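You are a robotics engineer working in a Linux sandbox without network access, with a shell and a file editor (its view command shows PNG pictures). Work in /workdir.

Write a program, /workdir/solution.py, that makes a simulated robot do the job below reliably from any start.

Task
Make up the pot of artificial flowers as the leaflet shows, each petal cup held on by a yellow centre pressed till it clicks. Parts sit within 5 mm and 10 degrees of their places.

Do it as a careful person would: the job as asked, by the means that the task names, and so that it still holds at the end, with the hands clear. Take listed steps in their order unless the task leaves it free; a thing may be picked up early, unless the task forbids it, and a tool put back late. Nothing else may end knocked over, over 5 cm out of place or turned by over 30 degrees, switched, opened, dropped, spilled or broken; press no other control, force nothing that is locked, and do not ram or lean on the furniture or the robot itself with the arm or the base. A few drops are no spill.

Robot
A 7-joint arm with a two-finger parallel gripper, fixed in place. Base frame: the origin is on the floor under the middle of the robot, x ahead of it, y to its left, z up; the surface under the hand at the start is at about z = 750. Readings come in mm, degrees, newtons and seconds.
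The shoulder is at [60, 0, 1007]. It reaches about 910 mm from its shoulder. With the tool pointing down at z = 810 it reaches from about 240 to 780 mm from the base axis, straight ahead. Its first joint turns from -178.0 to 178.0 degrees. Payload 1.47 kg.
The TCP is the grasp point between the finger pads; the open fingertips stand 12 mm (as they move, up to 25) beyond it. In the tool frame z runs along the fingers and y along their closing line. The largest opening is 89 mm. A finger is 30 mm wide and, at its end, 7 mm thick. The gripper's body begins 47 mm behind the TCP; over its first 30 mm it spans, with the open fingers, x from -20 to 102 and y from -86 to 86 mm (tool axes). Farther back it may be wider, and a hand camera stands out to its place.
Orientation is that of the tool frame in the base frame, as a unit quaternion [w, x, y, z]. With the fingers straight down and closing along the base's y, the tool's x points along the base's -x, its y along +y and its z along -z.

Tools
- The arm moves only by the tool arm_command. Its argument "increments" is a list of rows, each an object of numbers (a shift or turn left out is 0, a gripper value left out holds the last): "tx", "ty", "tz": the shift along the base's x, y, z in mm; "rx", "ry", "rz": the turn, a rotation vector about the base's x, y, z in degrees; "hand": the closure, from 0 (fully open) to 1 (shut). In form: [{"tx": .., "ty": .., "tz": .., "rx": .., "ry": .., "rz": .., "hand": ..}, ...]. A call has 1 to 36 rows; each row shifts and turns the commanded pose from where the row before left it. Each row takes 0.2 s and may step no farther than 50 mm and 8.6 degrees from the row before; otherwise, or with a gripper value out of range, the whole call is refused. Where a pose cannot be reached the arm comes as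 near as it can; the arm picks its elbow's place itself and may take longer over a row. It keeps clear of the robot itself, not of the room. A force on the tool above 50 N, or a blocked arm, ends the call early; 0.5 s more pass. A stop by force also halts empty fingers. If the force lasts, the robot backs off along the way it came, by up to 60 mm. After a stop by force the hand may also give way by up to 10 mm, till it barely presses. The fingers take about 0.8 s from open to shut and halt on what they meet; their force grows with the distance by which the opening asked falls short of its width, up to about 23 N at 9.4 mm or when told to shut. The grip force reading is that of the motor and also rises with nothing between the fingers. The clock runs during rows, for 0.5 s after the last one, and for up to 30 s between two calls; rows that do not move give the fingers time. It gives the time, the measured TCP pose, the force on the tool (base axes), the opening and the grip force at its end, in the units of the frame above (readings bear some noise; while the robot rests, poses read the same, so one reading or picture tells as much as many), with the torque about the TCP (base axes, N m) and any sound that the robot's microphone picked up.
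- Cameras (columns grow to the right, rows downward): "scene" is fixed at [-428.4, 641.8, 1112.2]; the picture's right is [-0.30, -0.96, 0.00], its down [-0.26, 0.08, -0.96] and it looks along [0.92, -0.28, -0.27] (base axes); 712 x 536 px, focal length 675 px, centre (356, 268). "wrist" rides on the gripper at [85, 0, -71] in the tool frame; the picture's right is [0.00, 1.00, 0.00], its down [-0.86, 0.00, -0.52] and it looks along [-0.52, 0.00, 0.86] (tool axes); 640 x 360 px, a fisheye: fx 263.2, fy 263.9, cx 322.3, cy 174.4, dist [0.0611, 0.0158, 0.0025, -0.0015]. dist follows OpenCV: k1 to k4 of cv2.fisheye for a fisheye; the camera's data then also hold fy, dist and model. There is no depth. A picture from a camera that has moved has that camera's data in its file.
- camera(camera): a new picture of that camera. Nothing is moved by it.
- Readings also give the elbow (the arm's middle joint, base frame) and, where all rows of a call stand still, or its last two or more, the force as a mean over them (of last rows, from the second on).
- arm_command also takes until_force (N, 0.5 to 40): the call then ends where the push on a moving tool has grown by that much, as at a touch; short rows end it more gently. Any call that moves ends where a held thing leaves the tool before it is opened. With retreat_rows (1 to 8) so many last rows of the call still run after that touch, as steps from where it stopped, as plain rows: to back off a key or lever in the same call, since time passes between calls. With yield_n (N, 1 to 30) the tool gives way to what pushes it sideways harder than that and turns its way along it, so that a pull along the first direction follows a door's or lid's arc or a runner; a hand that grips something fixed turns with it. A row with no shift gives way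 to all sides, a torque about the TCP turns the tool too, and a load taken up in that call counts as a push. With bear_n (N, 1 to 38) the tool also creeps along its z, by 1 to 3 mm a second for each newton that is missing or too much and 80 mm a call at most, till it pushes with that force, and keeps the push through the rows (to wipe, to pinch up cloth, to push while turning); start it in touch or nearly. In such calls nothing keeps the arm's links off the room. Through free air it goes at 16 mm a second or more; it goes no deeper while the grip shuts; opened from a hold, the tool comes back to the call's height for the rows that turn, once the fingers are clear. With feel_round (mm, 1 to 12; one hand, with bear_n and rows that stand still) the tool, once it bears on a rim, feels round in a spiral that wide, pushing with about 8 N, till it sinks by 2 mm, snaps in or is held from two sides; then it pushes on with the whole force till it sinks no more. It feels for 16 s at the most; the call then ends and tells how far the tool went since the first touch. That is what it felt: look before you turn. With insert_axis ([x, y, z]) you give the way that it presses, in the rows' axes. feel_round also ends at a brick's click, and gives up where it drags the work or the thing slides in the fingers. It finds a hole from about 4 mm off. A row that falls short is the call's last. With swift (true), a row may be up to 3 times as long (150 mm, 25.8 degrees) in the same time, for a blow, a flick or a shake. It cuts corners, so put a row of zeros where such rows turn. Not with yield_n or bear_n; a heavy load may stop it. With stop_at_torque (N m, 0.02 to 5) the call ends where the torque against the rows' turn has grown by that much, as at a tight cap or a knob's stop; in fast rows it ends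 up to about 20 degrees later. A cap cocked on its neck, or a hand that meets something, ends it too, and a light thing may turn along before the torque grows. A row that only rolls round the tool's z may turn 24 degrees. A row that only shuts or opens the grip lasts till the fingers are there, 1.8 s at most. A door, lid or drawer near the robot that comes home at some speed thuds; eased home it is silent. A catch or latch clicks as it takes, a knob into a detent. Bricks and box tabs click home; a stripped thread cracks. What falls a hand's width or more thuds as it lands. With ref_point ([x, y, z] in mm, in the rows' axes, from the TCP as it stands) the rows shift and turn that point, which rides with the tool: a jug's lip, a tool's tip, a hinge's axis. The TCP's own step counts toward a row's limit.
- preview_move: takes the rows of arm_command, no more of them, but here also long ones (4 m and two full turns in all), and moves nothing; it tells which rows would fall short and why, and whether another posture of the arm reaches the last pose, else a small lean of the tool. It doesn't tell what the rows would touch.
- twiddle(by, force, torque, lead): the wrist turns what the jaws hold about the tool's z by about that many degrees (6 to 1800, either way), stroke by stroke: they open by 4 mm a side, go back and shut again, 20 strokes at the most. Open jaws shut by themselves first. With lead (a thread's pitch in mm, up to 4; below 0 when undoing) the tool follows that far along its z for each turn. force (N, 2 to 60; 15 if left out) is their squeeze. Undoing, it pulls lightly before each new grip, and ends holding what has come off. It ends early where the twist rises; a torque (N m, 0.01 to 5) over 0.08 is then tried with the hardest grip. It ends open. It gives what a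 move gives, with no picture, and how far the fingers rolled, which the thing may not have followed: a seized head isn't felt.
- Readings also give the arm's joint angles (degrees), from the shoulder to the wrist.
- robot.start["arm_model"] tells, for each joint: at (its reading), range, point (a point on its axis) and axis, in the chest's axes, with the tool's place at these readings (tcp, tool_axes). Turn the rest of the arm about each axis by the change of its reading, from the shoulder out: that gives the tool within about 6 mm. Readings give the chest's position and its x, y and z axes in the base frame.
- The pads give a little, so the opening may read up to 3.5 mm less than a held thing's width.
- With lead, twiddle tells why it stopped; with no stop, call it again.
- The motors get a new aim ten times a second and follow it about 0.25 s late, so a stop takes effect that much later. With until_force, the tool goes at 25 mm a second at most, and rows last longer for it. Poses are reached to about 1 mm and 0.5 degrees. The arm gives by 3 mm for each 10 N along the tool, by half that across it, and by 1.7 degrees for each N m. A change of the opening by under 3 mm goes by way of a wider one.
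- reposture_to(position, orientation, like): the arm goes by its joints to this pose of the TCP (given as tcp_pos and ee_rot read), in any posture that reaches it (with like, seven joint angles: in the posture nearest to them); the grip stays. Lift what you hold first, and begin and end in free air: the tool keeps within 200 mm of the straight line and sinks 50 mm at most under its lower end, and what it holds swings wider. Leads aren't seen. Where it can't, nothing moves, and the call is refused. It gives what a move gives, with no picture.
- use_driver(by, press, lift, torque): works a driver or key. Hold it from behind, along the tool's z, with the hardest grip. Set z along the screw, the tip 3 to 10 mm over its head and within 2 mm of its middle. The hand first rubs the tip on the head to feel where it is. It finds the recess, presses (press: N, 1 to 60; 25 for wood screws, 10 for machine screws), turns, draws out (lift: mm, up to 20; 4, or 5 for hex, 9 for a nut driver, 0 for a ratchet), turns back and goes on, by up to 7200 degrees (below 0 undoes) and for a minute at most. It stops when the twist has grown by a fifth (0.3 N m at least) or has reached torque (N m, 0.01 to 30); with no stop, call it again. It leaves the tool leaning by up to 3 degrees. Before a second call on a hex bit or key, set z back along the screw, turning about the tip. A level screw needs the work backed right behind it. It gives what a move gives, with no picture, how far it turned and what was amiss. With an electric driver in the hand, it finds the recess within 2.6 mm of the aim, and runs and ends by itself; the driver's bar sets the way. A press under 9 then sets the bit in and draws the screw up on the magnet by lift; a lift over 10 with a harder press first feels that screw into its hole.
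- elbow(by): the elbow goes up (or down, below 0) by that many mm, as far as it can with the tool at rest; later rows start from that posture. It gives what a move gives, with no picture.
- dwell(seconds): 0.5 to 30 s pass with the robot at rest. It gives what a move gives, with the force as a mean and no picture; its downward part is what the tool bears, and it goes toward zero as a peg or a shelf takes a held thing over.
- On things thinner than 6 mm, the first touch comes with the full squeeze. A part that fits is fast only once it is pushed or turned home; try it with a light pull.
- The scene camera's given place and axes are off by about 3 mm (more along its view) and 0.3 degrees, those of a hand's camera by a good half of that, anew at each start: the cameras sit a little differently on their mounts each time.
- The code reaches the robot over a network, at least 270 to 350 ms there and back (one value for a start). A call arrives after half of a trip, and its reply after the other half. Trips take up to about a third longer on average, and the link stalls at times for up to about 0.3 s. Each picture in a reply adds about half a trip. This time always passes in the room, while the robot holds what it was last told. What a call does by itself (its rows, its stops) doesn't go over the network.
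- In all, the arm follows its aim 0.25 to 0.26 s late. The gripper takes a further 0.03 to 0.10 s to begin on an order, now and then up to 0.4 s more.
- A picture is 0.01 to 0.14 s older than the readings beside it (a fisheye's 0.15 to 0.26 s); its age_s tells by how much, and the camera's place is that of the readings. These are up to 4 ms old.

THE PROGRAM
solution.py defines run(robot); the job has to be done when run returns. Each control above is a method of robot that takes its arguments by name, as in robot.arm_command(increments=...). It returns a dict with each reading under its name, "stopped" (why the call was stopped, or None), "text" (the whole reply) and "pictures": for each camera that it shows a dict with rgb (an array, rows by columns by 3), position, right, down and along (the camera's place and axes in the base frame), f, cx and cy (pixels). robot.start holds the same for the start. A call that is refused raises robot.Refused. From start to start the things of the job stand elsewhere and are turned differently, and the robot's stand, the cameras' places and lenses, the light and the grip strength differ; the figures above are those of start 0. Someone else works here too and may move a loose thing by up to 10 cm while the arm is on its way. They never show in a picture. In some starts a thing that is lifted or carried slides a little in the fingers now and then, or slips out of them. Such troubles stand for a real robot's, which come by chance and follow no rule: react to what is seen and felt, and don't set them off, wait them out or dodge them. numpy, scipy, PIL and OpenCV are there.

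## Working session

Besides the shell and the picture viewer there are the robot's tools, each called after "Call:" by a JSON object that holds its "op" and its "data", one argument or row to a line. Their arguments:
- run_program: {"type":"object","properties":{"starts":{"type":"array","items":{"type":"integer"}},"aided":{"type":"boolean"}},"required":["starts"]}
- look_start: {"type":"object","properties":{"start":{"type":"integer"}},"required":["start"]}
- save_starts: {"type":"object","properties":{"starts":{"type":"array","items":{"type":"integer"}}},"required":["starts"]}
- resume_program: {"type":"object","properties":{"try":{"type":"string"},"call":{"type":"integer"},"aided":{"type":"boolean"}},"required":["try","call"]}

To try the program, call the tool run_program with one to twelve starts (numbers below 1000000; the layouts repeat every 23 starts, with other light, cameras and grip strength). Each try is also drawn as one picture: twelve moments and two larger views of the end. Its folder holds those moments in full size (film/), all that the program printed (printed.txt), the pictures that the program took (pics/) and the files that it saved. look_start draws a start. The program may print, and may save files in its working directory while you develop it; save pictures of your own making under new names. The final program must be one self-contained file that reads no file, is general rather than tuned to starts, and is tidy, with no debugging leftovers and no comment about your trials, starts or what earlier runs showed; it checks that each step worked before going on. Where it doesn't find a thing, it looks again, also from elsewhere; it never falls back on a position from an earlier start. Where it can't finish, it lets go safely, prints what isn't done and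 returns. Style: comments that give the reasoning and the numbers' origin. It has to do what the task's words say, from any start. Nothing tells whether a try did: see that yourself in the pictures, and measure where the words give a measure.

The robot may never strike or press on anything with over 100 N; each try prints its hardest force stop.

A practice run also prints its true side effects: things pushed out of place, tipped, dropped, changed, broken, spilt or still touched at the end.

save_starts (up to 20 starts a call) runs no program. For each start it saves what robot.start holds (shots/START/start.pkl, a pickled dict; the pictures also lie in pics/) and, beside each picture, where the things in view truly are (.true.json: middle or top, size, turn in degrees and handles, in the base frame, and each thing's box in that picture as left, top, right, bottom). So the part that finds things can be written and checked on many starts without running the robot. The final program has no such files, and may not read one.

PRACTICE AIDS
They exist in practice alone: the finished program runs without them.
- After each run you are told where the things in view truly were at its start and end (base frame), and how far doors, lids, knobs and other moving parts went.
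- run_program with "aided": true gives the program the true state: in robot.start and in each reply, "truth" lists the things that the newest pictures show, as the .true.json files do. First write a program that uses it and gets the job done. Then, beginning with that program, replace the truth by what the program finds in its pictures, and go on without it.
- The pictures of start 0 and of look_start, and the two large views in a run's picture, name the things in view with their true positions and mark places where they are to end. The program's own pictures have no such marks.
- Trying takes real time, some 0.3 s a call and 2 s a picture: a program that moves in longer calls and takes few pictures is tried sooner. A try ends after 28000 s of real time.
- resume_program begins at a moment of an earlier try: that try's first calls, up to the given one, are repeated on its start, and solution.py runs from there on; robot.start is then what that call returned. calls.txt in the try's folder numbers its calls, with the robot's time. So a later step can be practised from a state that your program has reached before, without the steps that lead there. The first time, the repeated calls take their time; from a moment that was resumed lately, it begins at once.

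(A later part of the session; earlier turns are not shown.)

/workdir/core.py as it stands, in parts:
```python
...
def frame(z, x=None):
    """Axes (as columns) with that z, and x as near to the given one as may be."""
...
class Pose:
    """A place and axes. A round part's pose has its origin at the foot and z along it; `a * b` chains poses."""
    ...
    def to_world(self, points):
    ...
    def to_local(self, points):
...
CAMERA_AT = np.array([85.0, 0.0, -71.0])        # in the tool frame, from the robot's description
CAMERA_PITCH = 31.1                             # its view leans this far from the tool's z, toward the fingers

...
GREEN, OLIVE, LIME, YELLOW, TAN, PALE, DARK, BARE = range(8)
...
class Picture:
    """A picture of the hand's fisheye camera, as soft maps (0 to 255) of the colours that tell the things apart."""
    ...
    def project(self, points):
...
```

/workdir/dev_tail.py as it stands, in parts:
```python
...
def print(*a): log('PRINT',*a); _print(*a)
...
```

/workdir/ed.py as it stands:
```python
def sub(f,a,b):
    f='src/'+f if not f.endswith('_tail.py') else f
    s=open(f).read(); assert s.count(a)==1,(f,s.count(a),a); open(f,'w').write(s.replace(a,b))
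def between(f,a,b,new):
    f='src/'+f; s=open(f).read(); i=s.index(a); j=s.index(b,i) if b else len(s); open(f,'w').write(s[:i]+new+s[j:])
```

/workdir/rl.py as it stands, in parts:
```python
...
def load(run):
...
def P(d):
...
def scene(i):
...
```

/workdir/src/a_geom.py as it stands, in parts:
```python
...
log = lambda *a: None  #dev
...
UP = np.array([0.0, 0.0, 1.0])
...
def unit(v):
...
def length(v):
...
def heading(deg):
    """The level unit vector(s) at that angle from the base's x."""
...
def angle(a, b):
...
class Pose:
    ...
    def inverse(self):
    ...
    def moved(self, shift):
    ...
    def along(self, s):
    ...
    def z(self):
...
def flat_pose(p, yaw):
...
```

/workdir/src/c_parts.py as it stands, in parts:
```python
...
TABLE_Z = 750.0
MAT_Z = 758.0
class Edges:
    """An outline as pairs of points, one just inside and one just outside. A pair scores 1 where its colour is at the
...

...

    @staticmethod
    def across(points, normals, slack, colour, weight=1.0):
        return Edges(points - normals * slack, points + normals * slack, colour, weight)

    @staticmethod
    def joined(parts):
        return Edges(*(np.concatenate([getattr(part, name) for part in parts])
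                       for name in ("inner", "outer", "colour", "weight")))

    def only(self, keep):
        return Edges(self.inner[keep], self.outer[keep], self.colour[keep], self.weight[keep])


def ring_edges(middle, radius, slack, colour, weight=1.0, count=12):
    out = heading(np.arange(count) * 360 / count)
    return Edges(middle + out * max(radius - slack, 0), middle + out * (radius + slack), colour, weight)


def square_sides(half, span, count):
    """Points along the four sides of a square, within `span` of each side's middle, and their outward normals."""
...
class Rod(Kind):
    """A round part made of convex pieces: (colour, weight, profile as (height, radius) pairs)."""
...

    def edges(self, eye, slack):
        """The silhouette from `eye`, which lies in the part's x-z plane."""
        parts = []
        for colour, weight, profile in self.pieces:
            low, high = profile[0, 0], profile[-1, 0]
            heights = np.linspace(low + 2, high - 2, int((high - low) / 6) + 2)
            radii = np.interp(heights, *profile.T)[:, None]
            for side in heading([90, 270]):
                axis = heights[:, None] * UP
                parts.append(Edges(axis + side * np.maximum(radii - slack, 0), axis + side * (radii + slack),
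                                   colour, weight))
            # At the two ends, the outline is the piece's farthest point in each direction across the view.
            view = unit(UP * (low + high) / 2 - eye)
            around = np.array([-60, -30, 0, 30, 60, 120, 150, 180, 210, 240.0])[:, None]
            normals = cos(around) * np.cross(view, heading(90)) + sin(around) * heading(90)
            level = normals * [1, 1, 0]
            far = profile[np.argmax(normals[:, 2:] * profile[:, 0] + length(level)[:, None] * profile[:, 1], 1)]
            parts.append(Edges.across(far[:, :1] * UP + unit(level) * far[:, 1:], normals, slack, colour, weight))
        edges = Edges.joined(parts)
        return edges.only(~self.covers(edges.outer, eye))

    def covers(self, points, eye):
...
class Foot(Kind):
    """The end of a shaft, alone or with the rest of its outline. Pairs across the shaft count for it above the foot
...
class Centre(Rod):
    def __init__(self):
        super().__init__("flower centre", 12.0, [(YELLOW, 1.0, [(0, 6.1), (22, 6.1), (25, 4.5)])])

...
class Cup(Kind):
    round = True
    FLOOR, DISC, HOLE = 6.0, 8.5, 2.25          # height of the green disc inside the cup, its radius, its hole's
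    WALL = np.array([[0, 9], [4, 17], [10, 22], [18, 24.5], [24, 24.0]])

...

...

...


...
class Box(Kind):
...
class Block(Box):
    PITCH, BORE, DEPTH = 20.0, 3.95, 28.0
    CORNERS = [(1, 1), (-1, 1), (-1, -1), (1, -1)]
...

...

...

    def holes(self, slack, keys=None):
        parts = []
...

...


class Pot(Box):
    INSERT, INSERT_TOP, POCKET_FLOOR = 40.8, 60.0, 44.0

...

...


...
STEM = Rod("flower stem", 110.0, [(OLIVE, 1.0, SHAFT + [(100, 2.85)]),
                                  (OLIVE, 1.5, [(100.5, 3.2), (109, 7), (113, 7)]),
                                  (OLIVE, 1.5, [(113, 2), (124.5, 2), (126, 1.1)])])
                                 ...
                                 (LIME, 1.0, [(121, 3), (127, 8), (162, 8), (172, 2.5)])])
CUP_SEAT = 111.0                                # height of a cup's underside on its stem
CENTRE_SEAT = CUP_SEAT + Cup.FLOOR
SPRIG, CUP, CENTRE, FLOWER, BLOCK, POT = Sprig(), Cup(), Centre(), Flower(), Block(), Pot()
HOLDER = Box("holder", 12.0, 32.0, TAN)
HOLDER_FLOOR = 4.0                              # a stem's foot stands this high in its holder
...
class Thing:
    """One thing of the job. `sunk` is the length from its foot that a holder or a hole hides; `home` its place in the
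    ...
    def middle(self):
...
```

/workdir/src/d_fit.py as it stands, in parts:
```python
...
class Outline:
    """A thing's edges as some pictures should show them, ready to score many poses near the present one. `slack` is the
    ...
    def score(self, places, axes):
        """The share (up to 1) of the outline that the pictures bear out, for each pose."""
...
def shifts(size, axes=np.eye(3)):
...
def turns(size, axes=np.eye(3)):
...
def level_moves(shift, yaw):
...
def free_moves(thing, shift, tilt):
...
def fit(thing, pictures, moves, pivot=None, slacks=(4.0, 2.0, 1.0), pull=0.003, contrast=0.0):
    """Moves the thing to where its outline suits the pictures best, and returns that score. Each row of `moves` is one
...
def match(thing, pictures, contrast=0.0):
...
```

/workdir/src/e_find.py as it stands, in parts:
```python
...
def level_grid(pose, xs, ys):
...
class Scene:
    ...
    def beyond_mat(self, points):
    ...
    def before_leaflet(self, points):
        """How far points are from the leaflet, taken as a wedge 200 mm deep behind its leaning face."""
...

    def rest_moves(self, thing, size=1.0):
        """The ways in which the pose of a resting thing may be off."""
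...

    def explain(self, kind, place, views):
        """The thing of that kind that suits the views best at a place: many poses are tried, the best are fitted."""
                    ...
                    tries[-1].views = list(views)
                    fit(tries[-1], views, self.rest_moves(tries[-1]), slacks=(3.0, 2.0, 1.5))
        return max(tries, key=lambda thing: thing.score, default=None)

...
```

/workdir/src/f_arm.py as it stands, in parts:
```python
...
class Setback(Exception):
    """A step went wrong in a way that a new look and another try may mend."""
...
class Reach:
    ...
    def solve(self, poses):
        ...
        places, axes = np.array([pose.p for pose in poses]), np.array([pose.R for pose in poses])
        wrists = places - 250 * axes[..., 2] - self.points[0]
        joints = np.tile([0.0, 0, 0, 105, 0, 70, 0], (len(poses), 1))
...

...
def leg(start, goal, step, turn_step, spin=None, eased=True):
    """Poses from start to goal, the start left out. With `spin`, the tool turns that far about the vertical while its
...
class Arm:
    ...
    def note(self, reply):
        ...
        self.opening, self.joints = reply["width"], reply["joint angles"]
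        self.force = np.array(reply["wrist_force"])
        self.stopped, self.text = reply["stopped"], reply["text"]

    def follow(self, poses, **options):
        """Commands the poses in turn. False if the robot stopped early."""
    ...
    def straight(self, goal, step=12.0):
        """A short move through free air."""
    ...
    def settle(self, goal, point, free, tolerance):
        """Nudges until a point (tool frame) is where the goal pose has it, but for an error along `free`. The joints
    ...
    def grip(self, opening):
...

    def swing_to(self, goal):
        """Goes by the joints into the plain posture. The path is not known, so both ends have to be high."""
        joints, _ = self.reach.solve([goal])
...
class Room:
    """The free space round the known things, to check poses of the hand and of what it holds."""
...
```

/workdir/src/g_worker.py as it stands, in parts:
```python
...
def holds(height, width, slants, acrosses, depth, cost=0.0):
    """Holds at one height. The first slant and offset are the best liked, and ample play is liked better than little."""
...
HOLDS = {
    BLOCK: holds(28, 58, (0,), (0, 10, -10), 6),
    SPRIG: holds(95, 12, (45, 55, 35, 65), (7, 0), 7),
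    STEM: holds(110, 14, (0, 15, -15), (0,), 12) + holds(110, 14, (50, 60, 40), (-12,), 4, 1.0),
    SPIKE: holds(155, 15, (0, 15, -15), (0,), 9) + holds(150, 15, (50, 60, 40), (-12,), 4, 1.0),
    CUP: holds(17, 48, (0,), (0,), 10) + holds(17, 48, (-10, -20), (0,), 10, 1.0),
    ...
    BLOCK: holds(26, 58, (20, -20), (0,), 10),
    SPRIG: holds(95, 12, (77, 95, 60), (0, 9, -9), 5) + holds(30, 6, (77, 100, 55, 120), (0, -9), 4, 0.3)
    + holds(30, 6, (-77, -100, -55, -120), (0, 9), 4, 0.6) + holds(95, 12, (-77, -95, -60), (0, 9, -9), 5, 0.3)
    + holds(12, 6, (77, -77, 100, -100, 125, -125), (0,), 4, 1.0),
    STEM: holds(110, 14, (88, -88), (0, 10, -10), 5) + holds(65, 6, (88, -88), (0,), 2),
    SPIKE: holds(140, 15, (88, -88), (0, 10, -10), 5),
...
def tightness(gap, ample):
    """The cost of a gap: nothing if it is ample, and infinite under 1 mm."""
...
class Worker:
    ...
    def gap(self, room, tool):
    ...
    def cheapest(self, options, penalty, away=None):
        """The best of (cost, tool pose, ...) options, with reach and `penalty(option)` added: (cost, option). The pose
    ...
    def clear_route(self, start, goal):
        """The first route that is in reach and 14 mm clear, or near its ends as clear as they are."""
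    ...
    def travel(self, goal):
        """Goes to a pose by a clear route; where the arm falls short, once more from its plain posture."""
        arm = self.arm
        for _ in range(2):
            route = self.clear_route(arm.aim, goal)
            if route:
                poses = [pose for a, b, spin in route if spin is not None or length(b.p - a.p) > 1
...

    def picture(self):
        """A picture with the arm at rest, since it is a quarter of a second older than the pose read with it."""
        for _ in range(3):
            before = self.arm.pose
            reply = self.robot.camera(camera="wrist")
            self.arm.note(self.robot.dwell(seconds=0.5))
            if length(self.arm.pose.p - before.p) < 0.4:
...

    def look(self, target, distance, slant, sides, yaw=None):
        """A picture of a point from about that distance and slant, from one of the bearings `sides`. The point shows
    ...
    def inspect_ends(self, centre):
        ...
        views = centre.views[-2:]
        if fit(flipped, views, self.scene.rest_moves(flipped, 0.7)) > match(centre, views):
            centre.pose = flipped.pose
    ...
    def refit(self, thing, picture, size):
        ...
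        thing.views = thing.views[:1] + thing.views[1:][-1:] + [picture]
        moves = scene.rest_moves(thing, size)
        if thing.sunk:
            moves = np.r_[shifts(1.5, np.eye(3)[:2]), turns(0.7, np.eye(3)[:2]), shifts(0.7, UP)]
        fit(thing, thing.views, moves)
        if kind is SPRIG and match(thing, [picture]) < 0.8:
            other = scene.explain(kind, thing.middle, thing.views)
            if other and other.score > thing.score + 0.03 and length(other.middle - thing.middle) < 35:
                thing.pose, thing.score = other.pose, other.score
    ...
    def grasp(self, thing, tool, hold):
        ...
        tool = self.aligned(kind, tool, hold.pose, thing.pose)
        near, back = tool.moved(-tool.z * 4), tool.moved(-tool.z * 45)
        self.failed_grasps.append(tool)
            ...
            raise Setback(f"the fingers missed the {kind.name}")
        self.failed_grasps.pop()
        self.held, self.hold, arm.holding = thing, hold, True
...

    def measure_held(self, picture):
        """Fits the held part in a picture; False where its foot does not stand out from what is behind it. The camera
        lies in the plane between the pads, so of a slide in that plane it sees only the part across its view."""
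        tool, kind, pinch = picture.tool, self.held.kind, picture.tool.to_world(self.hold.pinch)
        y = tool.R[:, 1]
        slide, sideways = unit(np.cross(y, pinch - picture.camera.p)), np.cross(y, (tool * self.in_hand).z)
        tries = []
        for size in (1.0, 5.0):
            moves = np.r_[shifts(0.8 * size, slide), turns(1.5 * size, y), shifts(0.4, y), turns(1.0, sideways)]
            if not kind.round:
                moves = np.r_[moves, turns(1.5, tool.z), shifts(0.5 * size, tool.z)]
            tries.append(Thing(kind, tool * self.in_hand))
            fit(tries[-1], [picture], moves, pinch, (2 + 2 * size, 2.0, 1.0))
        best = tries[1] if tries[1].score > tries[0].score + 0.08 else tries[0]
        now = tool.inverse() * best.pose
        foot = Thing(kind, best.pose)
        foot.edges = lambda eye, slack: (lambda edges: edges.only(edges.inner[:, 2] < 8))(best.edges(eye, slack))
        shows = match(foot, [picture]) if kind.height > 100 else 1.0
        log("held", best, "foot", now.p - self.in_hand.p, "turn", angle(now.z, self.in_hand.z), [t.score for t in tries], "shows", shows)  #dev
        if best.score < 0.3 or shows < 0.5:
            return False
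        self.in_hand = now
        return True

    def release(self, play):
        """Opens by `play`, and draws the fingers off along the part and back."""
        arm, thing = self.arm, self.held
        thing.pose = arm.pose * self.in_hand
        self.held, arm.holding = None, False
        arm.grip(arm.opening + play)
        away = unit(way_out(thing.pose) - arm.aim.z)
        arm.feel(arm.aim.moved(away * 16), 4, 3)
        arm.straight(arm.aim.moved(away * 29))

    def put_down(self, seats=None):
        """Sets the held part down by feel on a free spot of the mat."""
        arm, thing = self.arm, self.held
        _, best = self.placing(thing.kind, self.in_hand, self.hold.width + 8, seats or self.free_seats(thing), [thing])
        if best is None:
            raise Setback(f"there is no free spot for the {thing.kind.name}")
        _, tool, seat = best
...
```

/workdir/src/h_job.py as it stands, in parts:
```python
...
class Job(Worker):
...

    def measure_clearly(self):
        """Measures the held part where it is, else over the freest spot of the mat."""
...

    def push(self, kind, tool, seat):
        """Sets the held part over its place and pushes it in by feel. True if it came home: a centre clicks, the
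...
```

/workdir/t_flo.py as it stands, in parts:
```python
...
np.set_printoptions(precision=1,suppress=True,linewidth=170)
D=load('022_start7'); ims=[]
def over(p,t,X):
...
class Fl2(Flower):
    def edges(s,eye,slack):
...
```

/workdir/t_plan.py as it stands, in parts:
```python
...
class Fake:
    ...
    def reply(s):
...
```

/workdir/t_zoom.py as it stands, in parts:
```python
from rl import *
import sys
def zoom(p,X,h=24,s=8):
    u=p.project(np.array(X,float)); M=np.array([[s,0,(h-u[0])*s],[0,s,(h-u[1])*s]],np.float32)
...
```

View /workdir/v/a.png

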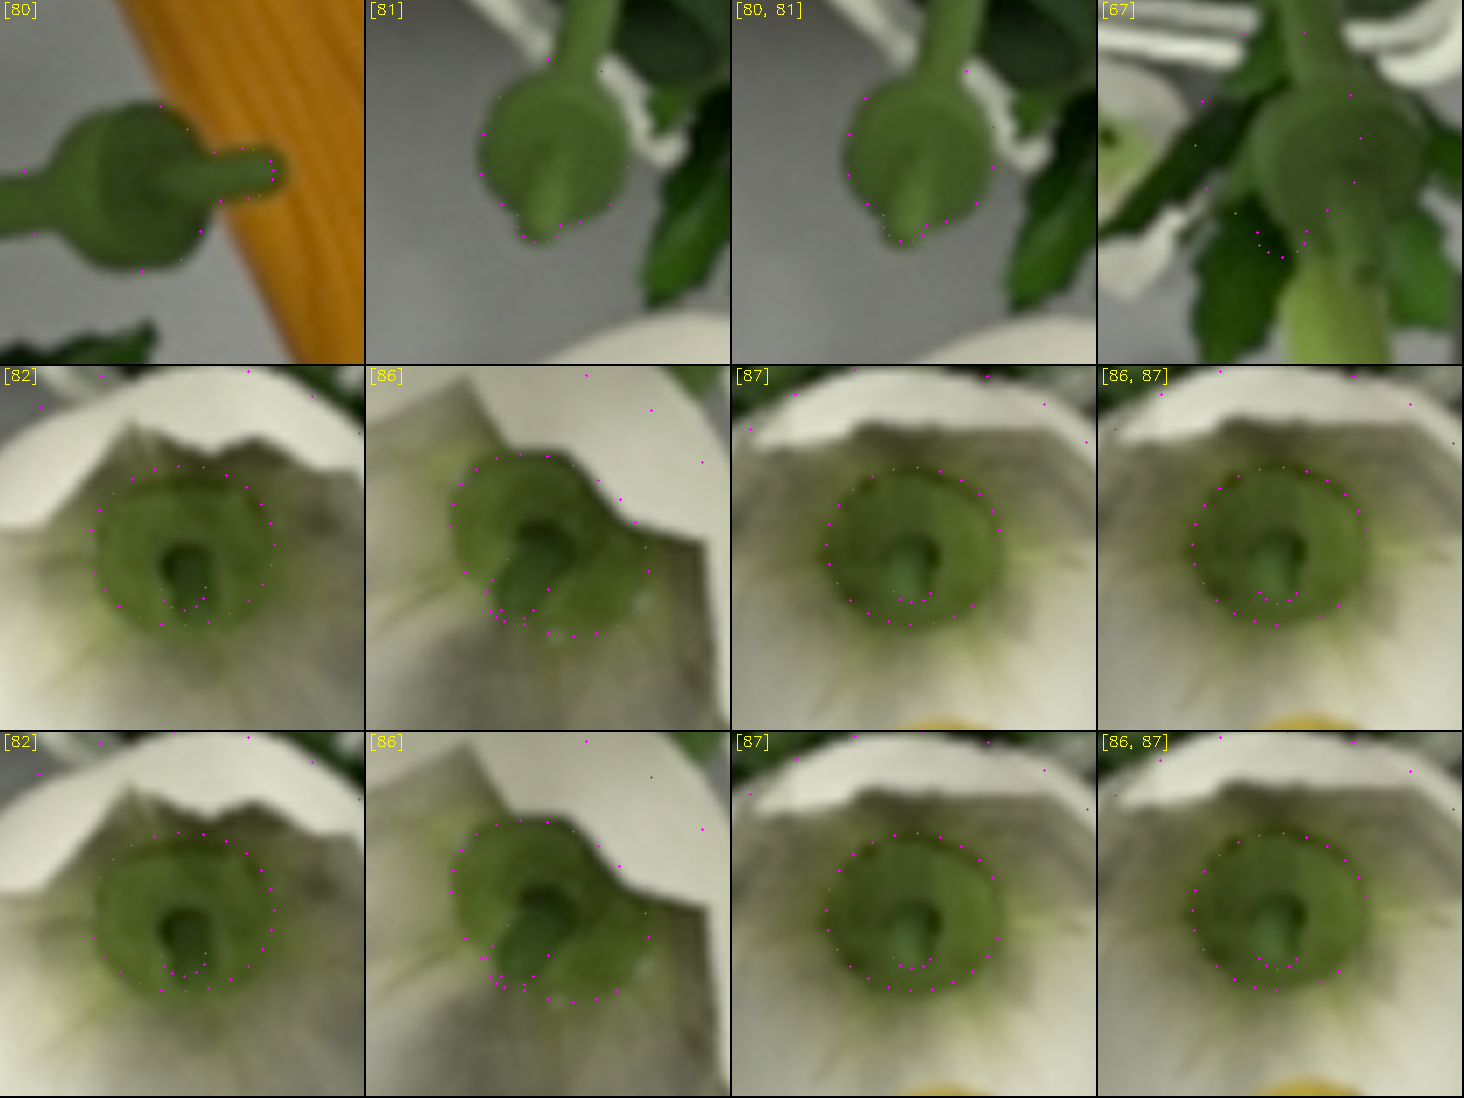

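```bash
cd /workdir && cat > t_prof.py <<'E'
from rl import *
from t_zoom import zoom
np.set_printoptions(precision=1,suppress=True,linewidth=170)
D=load('022_start7')
sets=[([83,84],[507,-141.5,758]),([91,92],[367.5,-236.7,750]),([96,97],[593,-141.6,758]),([101,102,103],[380.4,152.7,758]),([116,117,118],[379.5,152.7,758])]
PS={n:P(D[n]) for ns,_ in sets for n in ns}
def over(p,t,X):
    im=zoom(p,X,26,6); eye=p.camera.p; q=Pose(t.pose.p,frame(t.pose.z,eye-t.pose.p)); ed=t.edges(q.to_local(eye),.05)
    for u in (p.project(q.to_world(ed.inner))-p.project(X)+26)*6: cv2.circle(im,tuple(map(int,u)),1,(255,0,255),-1)
    return im
for prof in ([(0,6.1),(22,6.1),(25,4.5)],[(0,4.3),(2.5,6.1),(22,6.1),(25,4.5)],[(0,4),(3,6.1),(23,6.1),(25,5)],[(0,3.5),(1,5),(4,6.1),(23,6.2),(25,5.5)]):
    K=Rod('c',12,[(YELLOW,1.,prof)]); o=[]; ims=[]
    for ns,p0 in sets:
        t=Thing(K,Pose(p0)); ps=[PS[n] for n in ns]; fit(t,ps,shifts(1.5),contrast=.4,slacks=(2,1,.8)); o.append('%s %.3f'%(t.pose.p-[0,0,p0[2]],Outline(t,ps,.8,.4).score(t.pose.p[None],t.pose.R[None])[0]))
        ims+=[over(p,t,t.middle) for p in ps[-2:]]
    print(' | '.join(o))
sheet(ims,5)
E
python t_prof.py
```

```text
[ 508.1 -139.6   -2.5] 0.651 | [ 367.4 -236.6    2.1] 0.532 | [ 590.6 -141.7   -3.1] 0.642 | [380.4 152.6  -0.2] 0.604 | [379.5 152.8  -1.5] 0.622
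[ 507.3 -141.    -1.1] 0.663 | [ 368.1 -235.2    3.8] 0.544 | [ 592.2 -141.6   -1.5] 0.628 | [380.6 153.   -0.2] 0.651 | [380.  153.8  -0.8] 0.651
[ 507.4 -140.8   -2.1] 0.668 | [ 368.1 -235.4    2.7] 0.562 | [ 592.  -141.6   -2.6] 0.620 | [380.5 153.   -1.2] 0.642 | [379.9 153.6  -1.9] 0.644
[ 507.4 -140.8   -2.6] 0.663 | [ 368.1 -235.5    1.9] 0.570 | [ 591.9 -141.6   -3.5] 0.623 | [380.5 153.1  -1.7] 0.641 | [379.9 153.7  -2.5] 0.644
```

View /workdir/v/a.png

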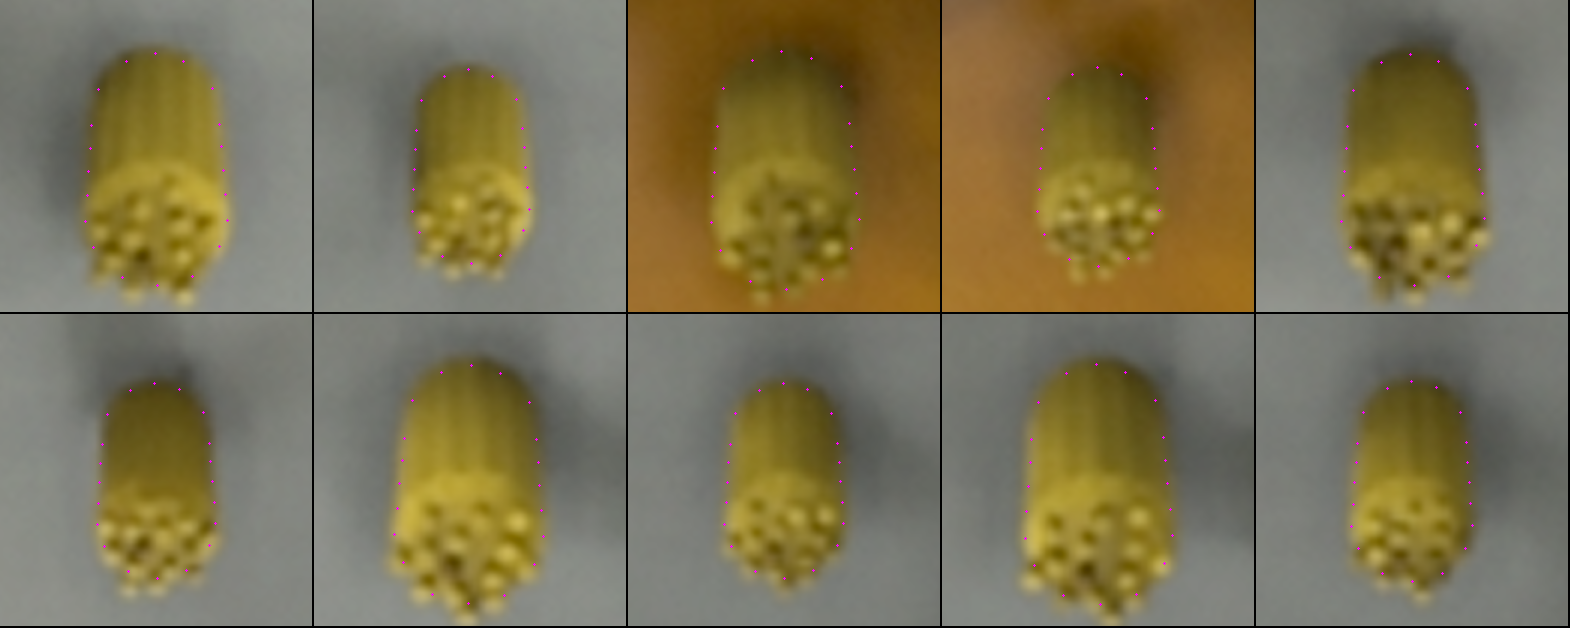

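```bash
cd /workdir && python - <<'E'
from ed import *
# ---- parts
sub('c_parts.py',"[(0, 6.1), (22, 6.1), (25, 4.5)]","[(0, 4.3), (2.5, 6.1), (22, 6.1), (25, 4.5)]")
sub('c_parts.py',"FLOOR, DISC, HOLE = 6.0, 8.5, 2.25 ","FLOOR, DISC, HOLE = 6.8, 8.5, 2.25 ")
sub('c_parts.py',"CUP_SEAT = 111.0                                # height of a cup's underside on its stem\nCENTRE_SEAT = CUP_SEAT + Cup.FLOOR","CUP_SEAT, CENTRE_SEAT = 111.5, 117.0            # heights of their undersides on a stem")
sub('c_parts.py',"PITCH, BORE, DEPTH = 20.0, 3.95, 28.0","PITCH, BORE, DEPTH = 20.0, 3.95, 29.3")
between('c_parts.py',"    def holes(self, slack, keys=None):","class Pot(Box):",'''    def edges(self, eye, slack):
        return Edges.joined([super().edges(eye, slack), Holes(self.CORNERS + self.SIDES + self.MIDDLE).edges(eye, slack)])


class Holes(Kind):
    """Some of the block's holes, which are all that shows well of it once it is in the green insert of the pot."""

    def __init__(self, keys):
        super().__init__("holes", BLOCK.height, BLOCK.height, BLOCK.balls)
        self.keys = keys

    def edges(self, eye, slack):
        parts = []
        for hole in map(BLOCK.hole, self.keys):
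            rim = hole.to_world(heading(np.arange(0, 360, 36.0)) * Block.BORE)
            rim -= hole.z * (rim[:, 2:] - self.height) / hole.z[2]
            parts.append(Edges.across(rim, unit(rim - hole.p), min(slack, 3.5), DARK))
        return Edges.joined(parts)


''')
sub('c_parts.py',"40.8, 60.0, 44.0","40.8, 61.5, 44.0")
sub('c_parts.py','Box("holder", 12.0, 32.0, TAN)','Box("holder", 12.0, 33.0, TAN)')
# ---- finding
between('e_find.py',"    def rest_moves(self, thing, size=1.0):","    def explain(",'''    @staticmethod
    def fit_resting(thing, views, size=1.0, slacks=(4.0, 2.0, 1.0)):
        """Fits a loose thing, which may be off by about 3 mm times `size`. The ground's height is known better than
        pictures tell it, so what comes out nearly flat on the mat or the table is put right there."""
        kind = thing.kind
        if not kind.round:
            moves = np.r_[level_moves(3 * size, 4 * size), shifts(0.7 * size, UP)]
        elif kind is CENTRE:
            moves = np.r_[level_moves(3 * size, 10 * size * (thing.tilt > 45)), shifts(1.5 * size, UP)]
        else:
            moves = free_moves(thing, 3 * size, (8 if kind is CUP else 4) * size)
        fit(thing, views, moves, slacks=slacks)
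        ground = MAT_Z if thing.pose.p[2] > (MAT_Z + TABLE_Z) / 2 else TABLE_Z
        if kind.height < 100 and thing.tilt < 7 and abs(thing.pose.p[2] - ground) < 4:
            thing.pose = flat_pose([*thing.middle[:2], ground], thing.pose.yaw)
            fit(thing, views, level_moves(1.0, 0.0 if kind.round else 0.7), slacks=slacks[-2:])
        return thing.score

''')
sub('e_find.py',"fit(tries[-1], views, self.rest_moves(tries[-1]), slacks=(3.0, 2.0, 1.5))","self.fit_resting(tries[-1], views, slacks=(3.0, 2.0, 1.5))")
# ---- arm
sub('f_arm.py','''        self.force = np.array(reply["wrist_force"])
''','''        self.force, self.elbow = np.array(reply["wrist_force"]), np.array(reply["elbow"])
''')
sub('f_arm.py','''    def swing_to(self, goal):
''','''    def raise_elbow(self):
        """The elbow drifts sideways from move to move. It is brought up again before it gets near things or takes a
        joint to its end."""
        shoulder = self.reach.points[1]
        line = self.pose.along(-WRIST_LENGTH) - shoulder
        if angle(np.cross(line, self.elbow - shoulder), np.cross(line, UP)) > 30:
            log("elbow", self.elbow, self.joints)  #dev
            self.note(self.robot.elbow(by=150))
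            log("elbow", self.elbow, self.joints, self.pose.p - self.aim.p)  #dev

    def swing_to(self, goal):
''')
sub('f_arm.py',"wrists = places - 250 * axes[..., 2] - self.points[0]","wrists = places - WRIST_LENGTH * axes[..., 2] - self.points[0]")
sub('a_geom.py',"CAMERA_PITCH = 31.1 ","WRIST_LENGTH = 250.0                            # about how far the wrist's joints lie behind the TCP\nCAMERA_PITCH = 31.1 ")
# ---- worker
sub('g_worker.py',"SPRIG: holds(95, 12, (45, 55, 35, 65), (7, 0), 7),","SPRIG: holds(96, 12, (45, 55, 35, 65), (9,), 6),")
between('g_worker.py',"    SPRIG: holds(95, 12, (77, 95, 60)","    STEM: holds(110, 14, (88",'''    SPRIG: holds(95, 12, (77, 95, 60), (10,), 5) + holds(30, 6, (77, 100, 55, 120), (0, -9), 4, 0.3)
    + holds(30, 6, (-77, -100, -55, -120), (0, 9), 4, 0.6) + holds(95, 12, (-77, -95, -60), (-10,), 5, 0.3)
    + holds(12, 6, (77, -77, 100, -100, 125, -125), (0,), 4, 1.0),
''')
sub('g_worker.py','''        for _ in range(2):
            route = self.clear_route(arm.aim, goal)
''','''        arm.raise_elbow()
        for _ in range(2):
            route = self.clear_route(arm.aim, goal)
''')
between('g_worker.py',"    def picture(self):","    def look(",'''    def picture(self):
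        """A picture from where the arm rests. The camera's place is reckoned from the tool's, which the rows steer."""
        data = self.robot.camera(camera="wrist")["pictures"]["wrist"]
        return Picture(data, self.arm.pose, self.arm.opening, self.white, self.mount)

''')
sub('g_worker.py',"if fit(flipped, views, self.scene.rest_moves(flipped, 0.7)) > match(centre, views):","if self.scene.fit_resting(flipped, views, 0.7) > match(centre, views):")
sub('g_worker.py','''        moves = scene.rest_moves(thing, size)
        if thing.sunk:
            moves = np.r_[shifts(1.5, np.eye(3)[:2]), turns(0.7, np.eye(3)[:2]), shifts(0.7, UP)]
        fit(thing, thing.views, moves)
''','''        if thing.sunk:
            moves = np.r_[shifts(1.0, np.eye(3)[:2]), turns(0.4, np.eye(3)[:2]), shifts(0.5, UP)]
            fit(thing, thing.views, moves, contrast=0.5)
        else:
            scene.fit_resting(thing, thing.views, size)
''')
between('g_worker.py',"        near, back = tool.moved(-tool.z * 4), tool.moved(-tool.z * 45)","        self.failed_grasps.pop()",'''        back = tool.moved(-tool.z * 45)
        self.failed_grasps.append(tool)
        way = [pose for far, next_far, step in ((45, 35, 5), (35, 8, 5), (8, 0, 2))
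               for pose in leg(arm.aim if far == 45 else tool.moved(-tool.z * far), tool.moved(-tool.z * next_far),
                               step, 2.0, eased=False)]
        if not arm.follow(way, until_force=3) and length(arm.pose.p - tool.p) > 2:
            log("met", hold.name, arm.pose.R.T @ (arm.pose.p - tool.p), arm.pose.R.T @ arm.force)  #dev
            arm.straight(back)
            raise Setback(f"a finger met something on its way to the {kind.name}")
        if not arm.stopped:
            arm.settle(tool, hold.pinch, 0 * UP, 0.7 if kind is CENTRE else 1.2)
        arm.grip(0)
        log("grasp", hold.name, "width", arm.opening, "force", arm.force, "err", arm.pose.p - tool.p)  #dev
        if abs(arm.opening - hold.width) > (1.0 if kind is CENTRE and hold in HOLDS[kind] else 4):
            arm.grip(hold.width + hold.play)
            arm.straight(back)
            raise Setback(f"the fingers missed the {kind.name}")
''')
between('g_worker.py',"    def measure_held(self, picture):","    def release(",'''    def measure_held(self, picture):
        """Fits the held part in a picture: first as it was, then as if it had slid. False if it does not show well. The
        camera lies in the plane between the pads, so of a shift in that plane it sees only the part across its view;
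        a larger one is taken to have gone downward."""
        tool, kind, pinch = picture.tool, self.held.kind, picture.tool.to_world(self.hold.pinch)
        y, pose, long = tool.R[:, 1], tool * self.in_hand, kind.height > 100
        small = np.r_[shifts(0.8, unit(np.cross(y, pinch - picture.camera.p))), shifts(0.7, y),
                      turns(1.5 if long else 0.5, y), turns(1.0 if long else 0.5, np.cross(y, pose.z))]
        if not kind.round:
            small = np.r_[small, turns(1.5, pose.z)]
        tries = [Thing(Foot(kind) if long else kind, pose) for _ in range(2)]
        fit(tries[0], [picture], small, pinch, (3.0, 2.0, 1.0), contrast=0.6)
        fit(tries[1], [picture], np.r_[small, shifts(4, unit(UP - y * y[2])), turns(6, y)], pinch, (8.0, 4.0, 2.0, 1.0),
            contrast=0.6)
        best = tries[1] if tries[1].score > tries[0].score + 0.05 else tries[0]
        now = tool.inverse() * best.pose
        shows = match(Thing(Foot(kind, alone=True), best.pose), [picture], 0.6) if long else best.score
        log("held", best, "foot", now.p - self.in_hand.p, "turn", angle(now.z, self.in_hand.z), [t.score for t in tries], "shows", shows)  #dev
        if shows > 0.3:
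            self.in_hand = now
        return shows > 0.3

    def measure_clearly(self):
        """Measures the held part; a long one with nothing but the mat or the table behind its foot."""
        arm, kind, room = self.arm, self.held.kind, Room(self.scene, [self.held])

        def clutter(tool):
            foot = tool.to_world(self.in_hand.p)
            sight = unit(foot - tool.to_world(CAMERA_AT))
            if sight[2] > -0.3:
                return np.inf
            line = foot + sight * np.linspace(0, (TABLE_Z - foot[2]) / sight[2], 20)[:, None]
            edge = abs(self.scene.beyond_mat(line[-1]))
            return tightness(min(room.tree.query(line)[0].min(), edge, self.scene.before_leaflet(line[-1])) - 10, 10)

        if (kind.height < 100 or clutter(arm.pose) < 1) and self.measure_held(self.picture()):
            return
        for nearest_spot in (25, 90):
            options = []
            for shift in level_grid(Pose(0 * UP), *2 * [np.arange(-200, 201, 25.0)]).reshape(-1, 3):
                for up in (0, 40, 90):
                    if length(shift) >= nearest_spot:
                        options.append(((length(shift) + up) / 60, arm.aim.moved(shift + UP * up)))
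            _, best = self.cheapest(options, lambda option: clutter(option[1])
                                    + tightness(self.gap(room, option[1]) - 9, 10))
            if best:
                self.travel(best[1])
            if self.measure_held(self.picture()):
                return
        raise Setback(f"the {kind.name} does not show in the fingers")

''')
between('h_job.py',"    def measure_clearly(self):","    def push(","")
E
grep -n "free_seats" -A24 src/g_worker.py | sed -n 1,30p >/dev/null; python - <<'E'
import pickle
s=pickle.load(open('/workdir/shots/7/start.pkl','rb')); print({k:v for k,v in s['arm_model'].items()}, s['elbow'])
E
```

```text
{'at': [-78.32, -44.42, 49.35, 118.62, 32.13, 93.33, 143.53], 'range': [[-175.0, 175.0], [-116.0, 118.0], [-175.0, 175.0], [-3.0, 181.0], [-175.0, 175.0], [-95.0, 178.0], [-175.0, 175.0]], 'point': [[60.0, 0.0, 0.0], [60.0, 0.0, 0.0], [18.5, 200.8, 209.3], [62.4, 185.0, 233.2], [358.8, 17.1, 318.7], [358.8, 17.1, 318.7], [419.9, -28.1, 221.7]], 'axis': [[0.0, 0.0, 1.0], [0.9793, 0.2024, 0.0], [-0.1416, 0.6854, 0.7143], [0.5283, 0.6625, -0.531], [0.8027, -0.5935, 0.0582], [0.5945, 0.8041, 0.0], [0.0001, 0.0, -1.0]], 'slides': [False, False, False, False, False, False, False], 'tcp': [419.9, -28.1, 71.9], 'tool_axes': [[-1.0, 0.0002, -0.0001], [0.0002, 1.0, 0.0], [0.0001, 0.0, -1.0]]} [62.5, 184.7, 1240.3]Traceback (most recent call last):
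  File "<stdin>", line 69, in <module>
  File "/workdir/ed.py", line 3, in sub
    s=open(f).read(); assert s.count(a)==1,(f,s.count(a),a); open(f,'w').write(s.replace(a,b))
                             ^^^^^^^^^^^^^
AssertionError: ('src/a_geom.py', 0, 'CAMERA_PITCH = 31.1 ')
```

```bash
cd /workdir && grep -n "CAMERA_PITCH =" src/* && python - <<'E'
from ed import *
sub('b_picture.py',"CAMERA_PITCH = 31.1 ","WRIST_LENGTH = 250.0                            # about how far the wrist's joints lie behind the TCP\nCAMERA_PITCH = 31.1 ")
# ---- worker
sub('g_worker.py',"SPRIG: holds(95, 12, (45, 55, 35, 65), (7, 0), 7),","SPRIG: holds(96, 12, (45, 55, 35, 65), (9,), 6),")
between('g_worker.py',"    SPRIG: holds(95, 12, (77, 95, 60)","    STEM: holds(110, 14, (88",'''    SPRIG: holds(95, 12, (77, 95, 60), (10,), 5) + holds(30, 6, (77, 100, 55, 120), (0, -9), 4, 0.3)
    + holds(30, 6, (-77, -100, -55, -120), (0, 9), 4, 0.6) + holds(95, 12, (-77, -95, -60), (-10,), 5, 0.3)
    + holds(12, 6, (77, -77, 100, -100, 125, -125), (0,), 4, 1.0),
''')
sub('g_worker.py','''        for _ in range(2):
            route = self.clear_route(arm.aim, goal)
''','''        arm.raise_elbow()
        for _ in range(2):
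            route = self.clear_route(arm.aim, goal)
''')
between('g_worker.py',"    def picture(self):","    def look(",'''    def picture(self):
        """A picture from where the arm rests. The camera's place is reckoned from the tool's, which the rows steer."""
        data = self.robot.camera(camera="wrist")["pictures"]["wrist"]
        return Picture(data, self.arm.pose, self.arm.opening, self.white, self.mount)

''')
sub('g_worker.py',"if fit(flipped, views, self.scene.rest_moves(flipped, 0.7)) > match(centre, views):","if self.scene.fit_resting(flipped, views, 0.7) > match(centre, views):")
sub('g_worker.py','''        moves = scene.rest_moves(thing, size)
        if thing.sunk:
            moves = np.r_[shifts(1.5, np.eye(3)[:2]), turns(0.7, np.eye(3)[:2]), shifts(0.7, UP)]
        fit(thing, thing.views, moves)
''','''        if thing.sunk:
            moves = np.r_[shifts(1.0, np.eye(3)[:2]), turns(0.4, np.eye(3)[:2]), shifts(0.5, UP)]
            fit(thing, thing.views, moves, contrast=0.5)
        else:
            scene.fit_resting(thing, thing.views, size)
''')
between('g_worker.py',"        near, back = tool.moved(-tool.z * 4), tool.moved(-tool.z * 45)","        self.failed_grasps.pop()",'''        stops = [arm.aim] + [tool.moved(-tool.z * far) for far in (35, 8, 0)]
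        way = [pose for a, b, step in zip(stops, stops[1:], (5, 5, 2)) for pose in leg(a, b, step, 2.0, eased=False)]
        back = tool.moved(-tool.z * 45)
        self.failed_grasps.append(tool)
        if arm.follow(way, until_force=3):
            arm.settle(tool, hold.pinch, 0 * UP, 0.7 if kind is CENTRE else 1.2)
        elif length(arm.pose.p - tool.p) > 2:
            log("met", hold.name, arm.pose.R.T @ (arm.pose.p - tool.p), arm.pose.R.T @ arm.force)  #dev
            arm.straight(back)
            raise Setback(f"a finger met something on its way to the {kind.name}")
        arm.grip(0)
        log("grasp", hold.name, "width", arm.opening, "force", arm.force, "err", arm.pose.p - tool.p)  #dev
        # A centre that reads thinner than it is has been caught by its rounded top alone.
        if abs(arm.opening - hold.width) > (0.7 if kind is CENTRE else 4):
            arm.grip(hold.width + hold.play)
            arm.straight(back)
            raise Setback(f"the fingers missed the {kind.name}")
''')
between('g_worker.py',"    def measure_held(self, picture):","    def release(",'''    def measure_held(self, picture):
        """Fits the held part in a picture: first as it was, then as if it had slid. False if it does not show well. The
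        camera lies in the plane between the pads, so of a shift in that plane it sees only the part across its view;
        a larger one is taken to have gone downward."""
        tool, kind, pinch = picture.tool, self.held.kind, picture.tool.to_world(self.hold.pinch)
        y, pose, long = tool.R[:, 1], tool * self.in_hand, kind.height > 100
        small = np.r_[shifts(0.8, unit(np.cross(y, pinch - picture.camera.p))), shifts(0.7, y),
                      turns(1.5 if long else 0.5, y), turns(1.0 if long else 0.5, np.cross(y, pose.z))]
        if not kind.round:
            small = np.r_[small, turns(1.5, pose.z)]
        tries = [Thing(Foot(kind) if long else kind, pose) for _ in range(2)]
        fit(tries[0], [picture], small, pinch, (3.0, 2.0, 1.0), contrast=0.6)
        fit(tries[1], [picture], np.r_[small, shifts(4, unit(UP - y * y[2])), turns(6, y)], pinch, (8.0, 4.0, 2.0, 1.0),
            contrast=0.6)
        best = tries[1] if tries[1].score > tries[0].score + 0.05 else tries[0]
        now = tool.inverse() * best.pose
        shows = match(Thing(Foot(kind, alone=True), best.pose), [picture], 0.6) if long else best.score
        log("held", best, "foot", now.p - self.in_hand.p, "turn", angle(now.z, self.in_hand.z), [t.score for t in tries], "shows", shows)  #dev
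        if shows > 0.3:
            self.in_hand = now
        return shows > 0.3

    def measure_clearly(self):
        """Measures the held part; a long one with nothing but the mat or the table behind its foot."""
        arm, kind, room = self.arm, self.held.kind, Room(self.scene, [self.held])

        def clutter(tool):
            foot = tool.to_world(self.in_hand.p)
            sight = unit(foot - tool.to_world(CAMERA_AT))
            if sight[2] > -0.3:
                return np.inf
            line = foot + sight * np.linspace(0, (TABLE_Z - foot[2]) / sight[2], 20)[:, None]
            edge = abs(self.scene.beyond_mat(line[-1]))
            return tightness(min(room.tree.query(line)[0].min(), edge, self.scene.before_leaflet(line[-1])) - 10, 10)

        if (kind.height < 100 or clutter(arm.pose) < 1) and self.measure_held(self.picture()):
            return
        for nearest_spot in (25, 90):
            options = []
            for shift in level_grid(Pose(0 * UP), *2 * [np.arange(-200, 201, 25.0)]).reshape(-1, 3):
                for up in (0, 40, 90):
                    if length(shift) >= nearest_spot:
                        options.append(((length(shift) + up) / 60, arm.aim.moved(shift + UP * up)))
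            _, best = self.cheapest(options, lambda option: clutter(option[1])
                                    + tightness(self.gap(room, option[1]) - 9, 10))
            if best:
                self.travel(best[1])
            if self.measure_held(self.picture()):
                return
        raise Setback(f"the {kind.name} does not show in the fingers")

''')
between('h_job.py',"    def measure_clearly(self):","    def push(","")
E
```

```text
src/b_picture.py:7:CAMERA_PITCH = 31.1                             # its view leans this far from the tool's z, toward the fingers
```

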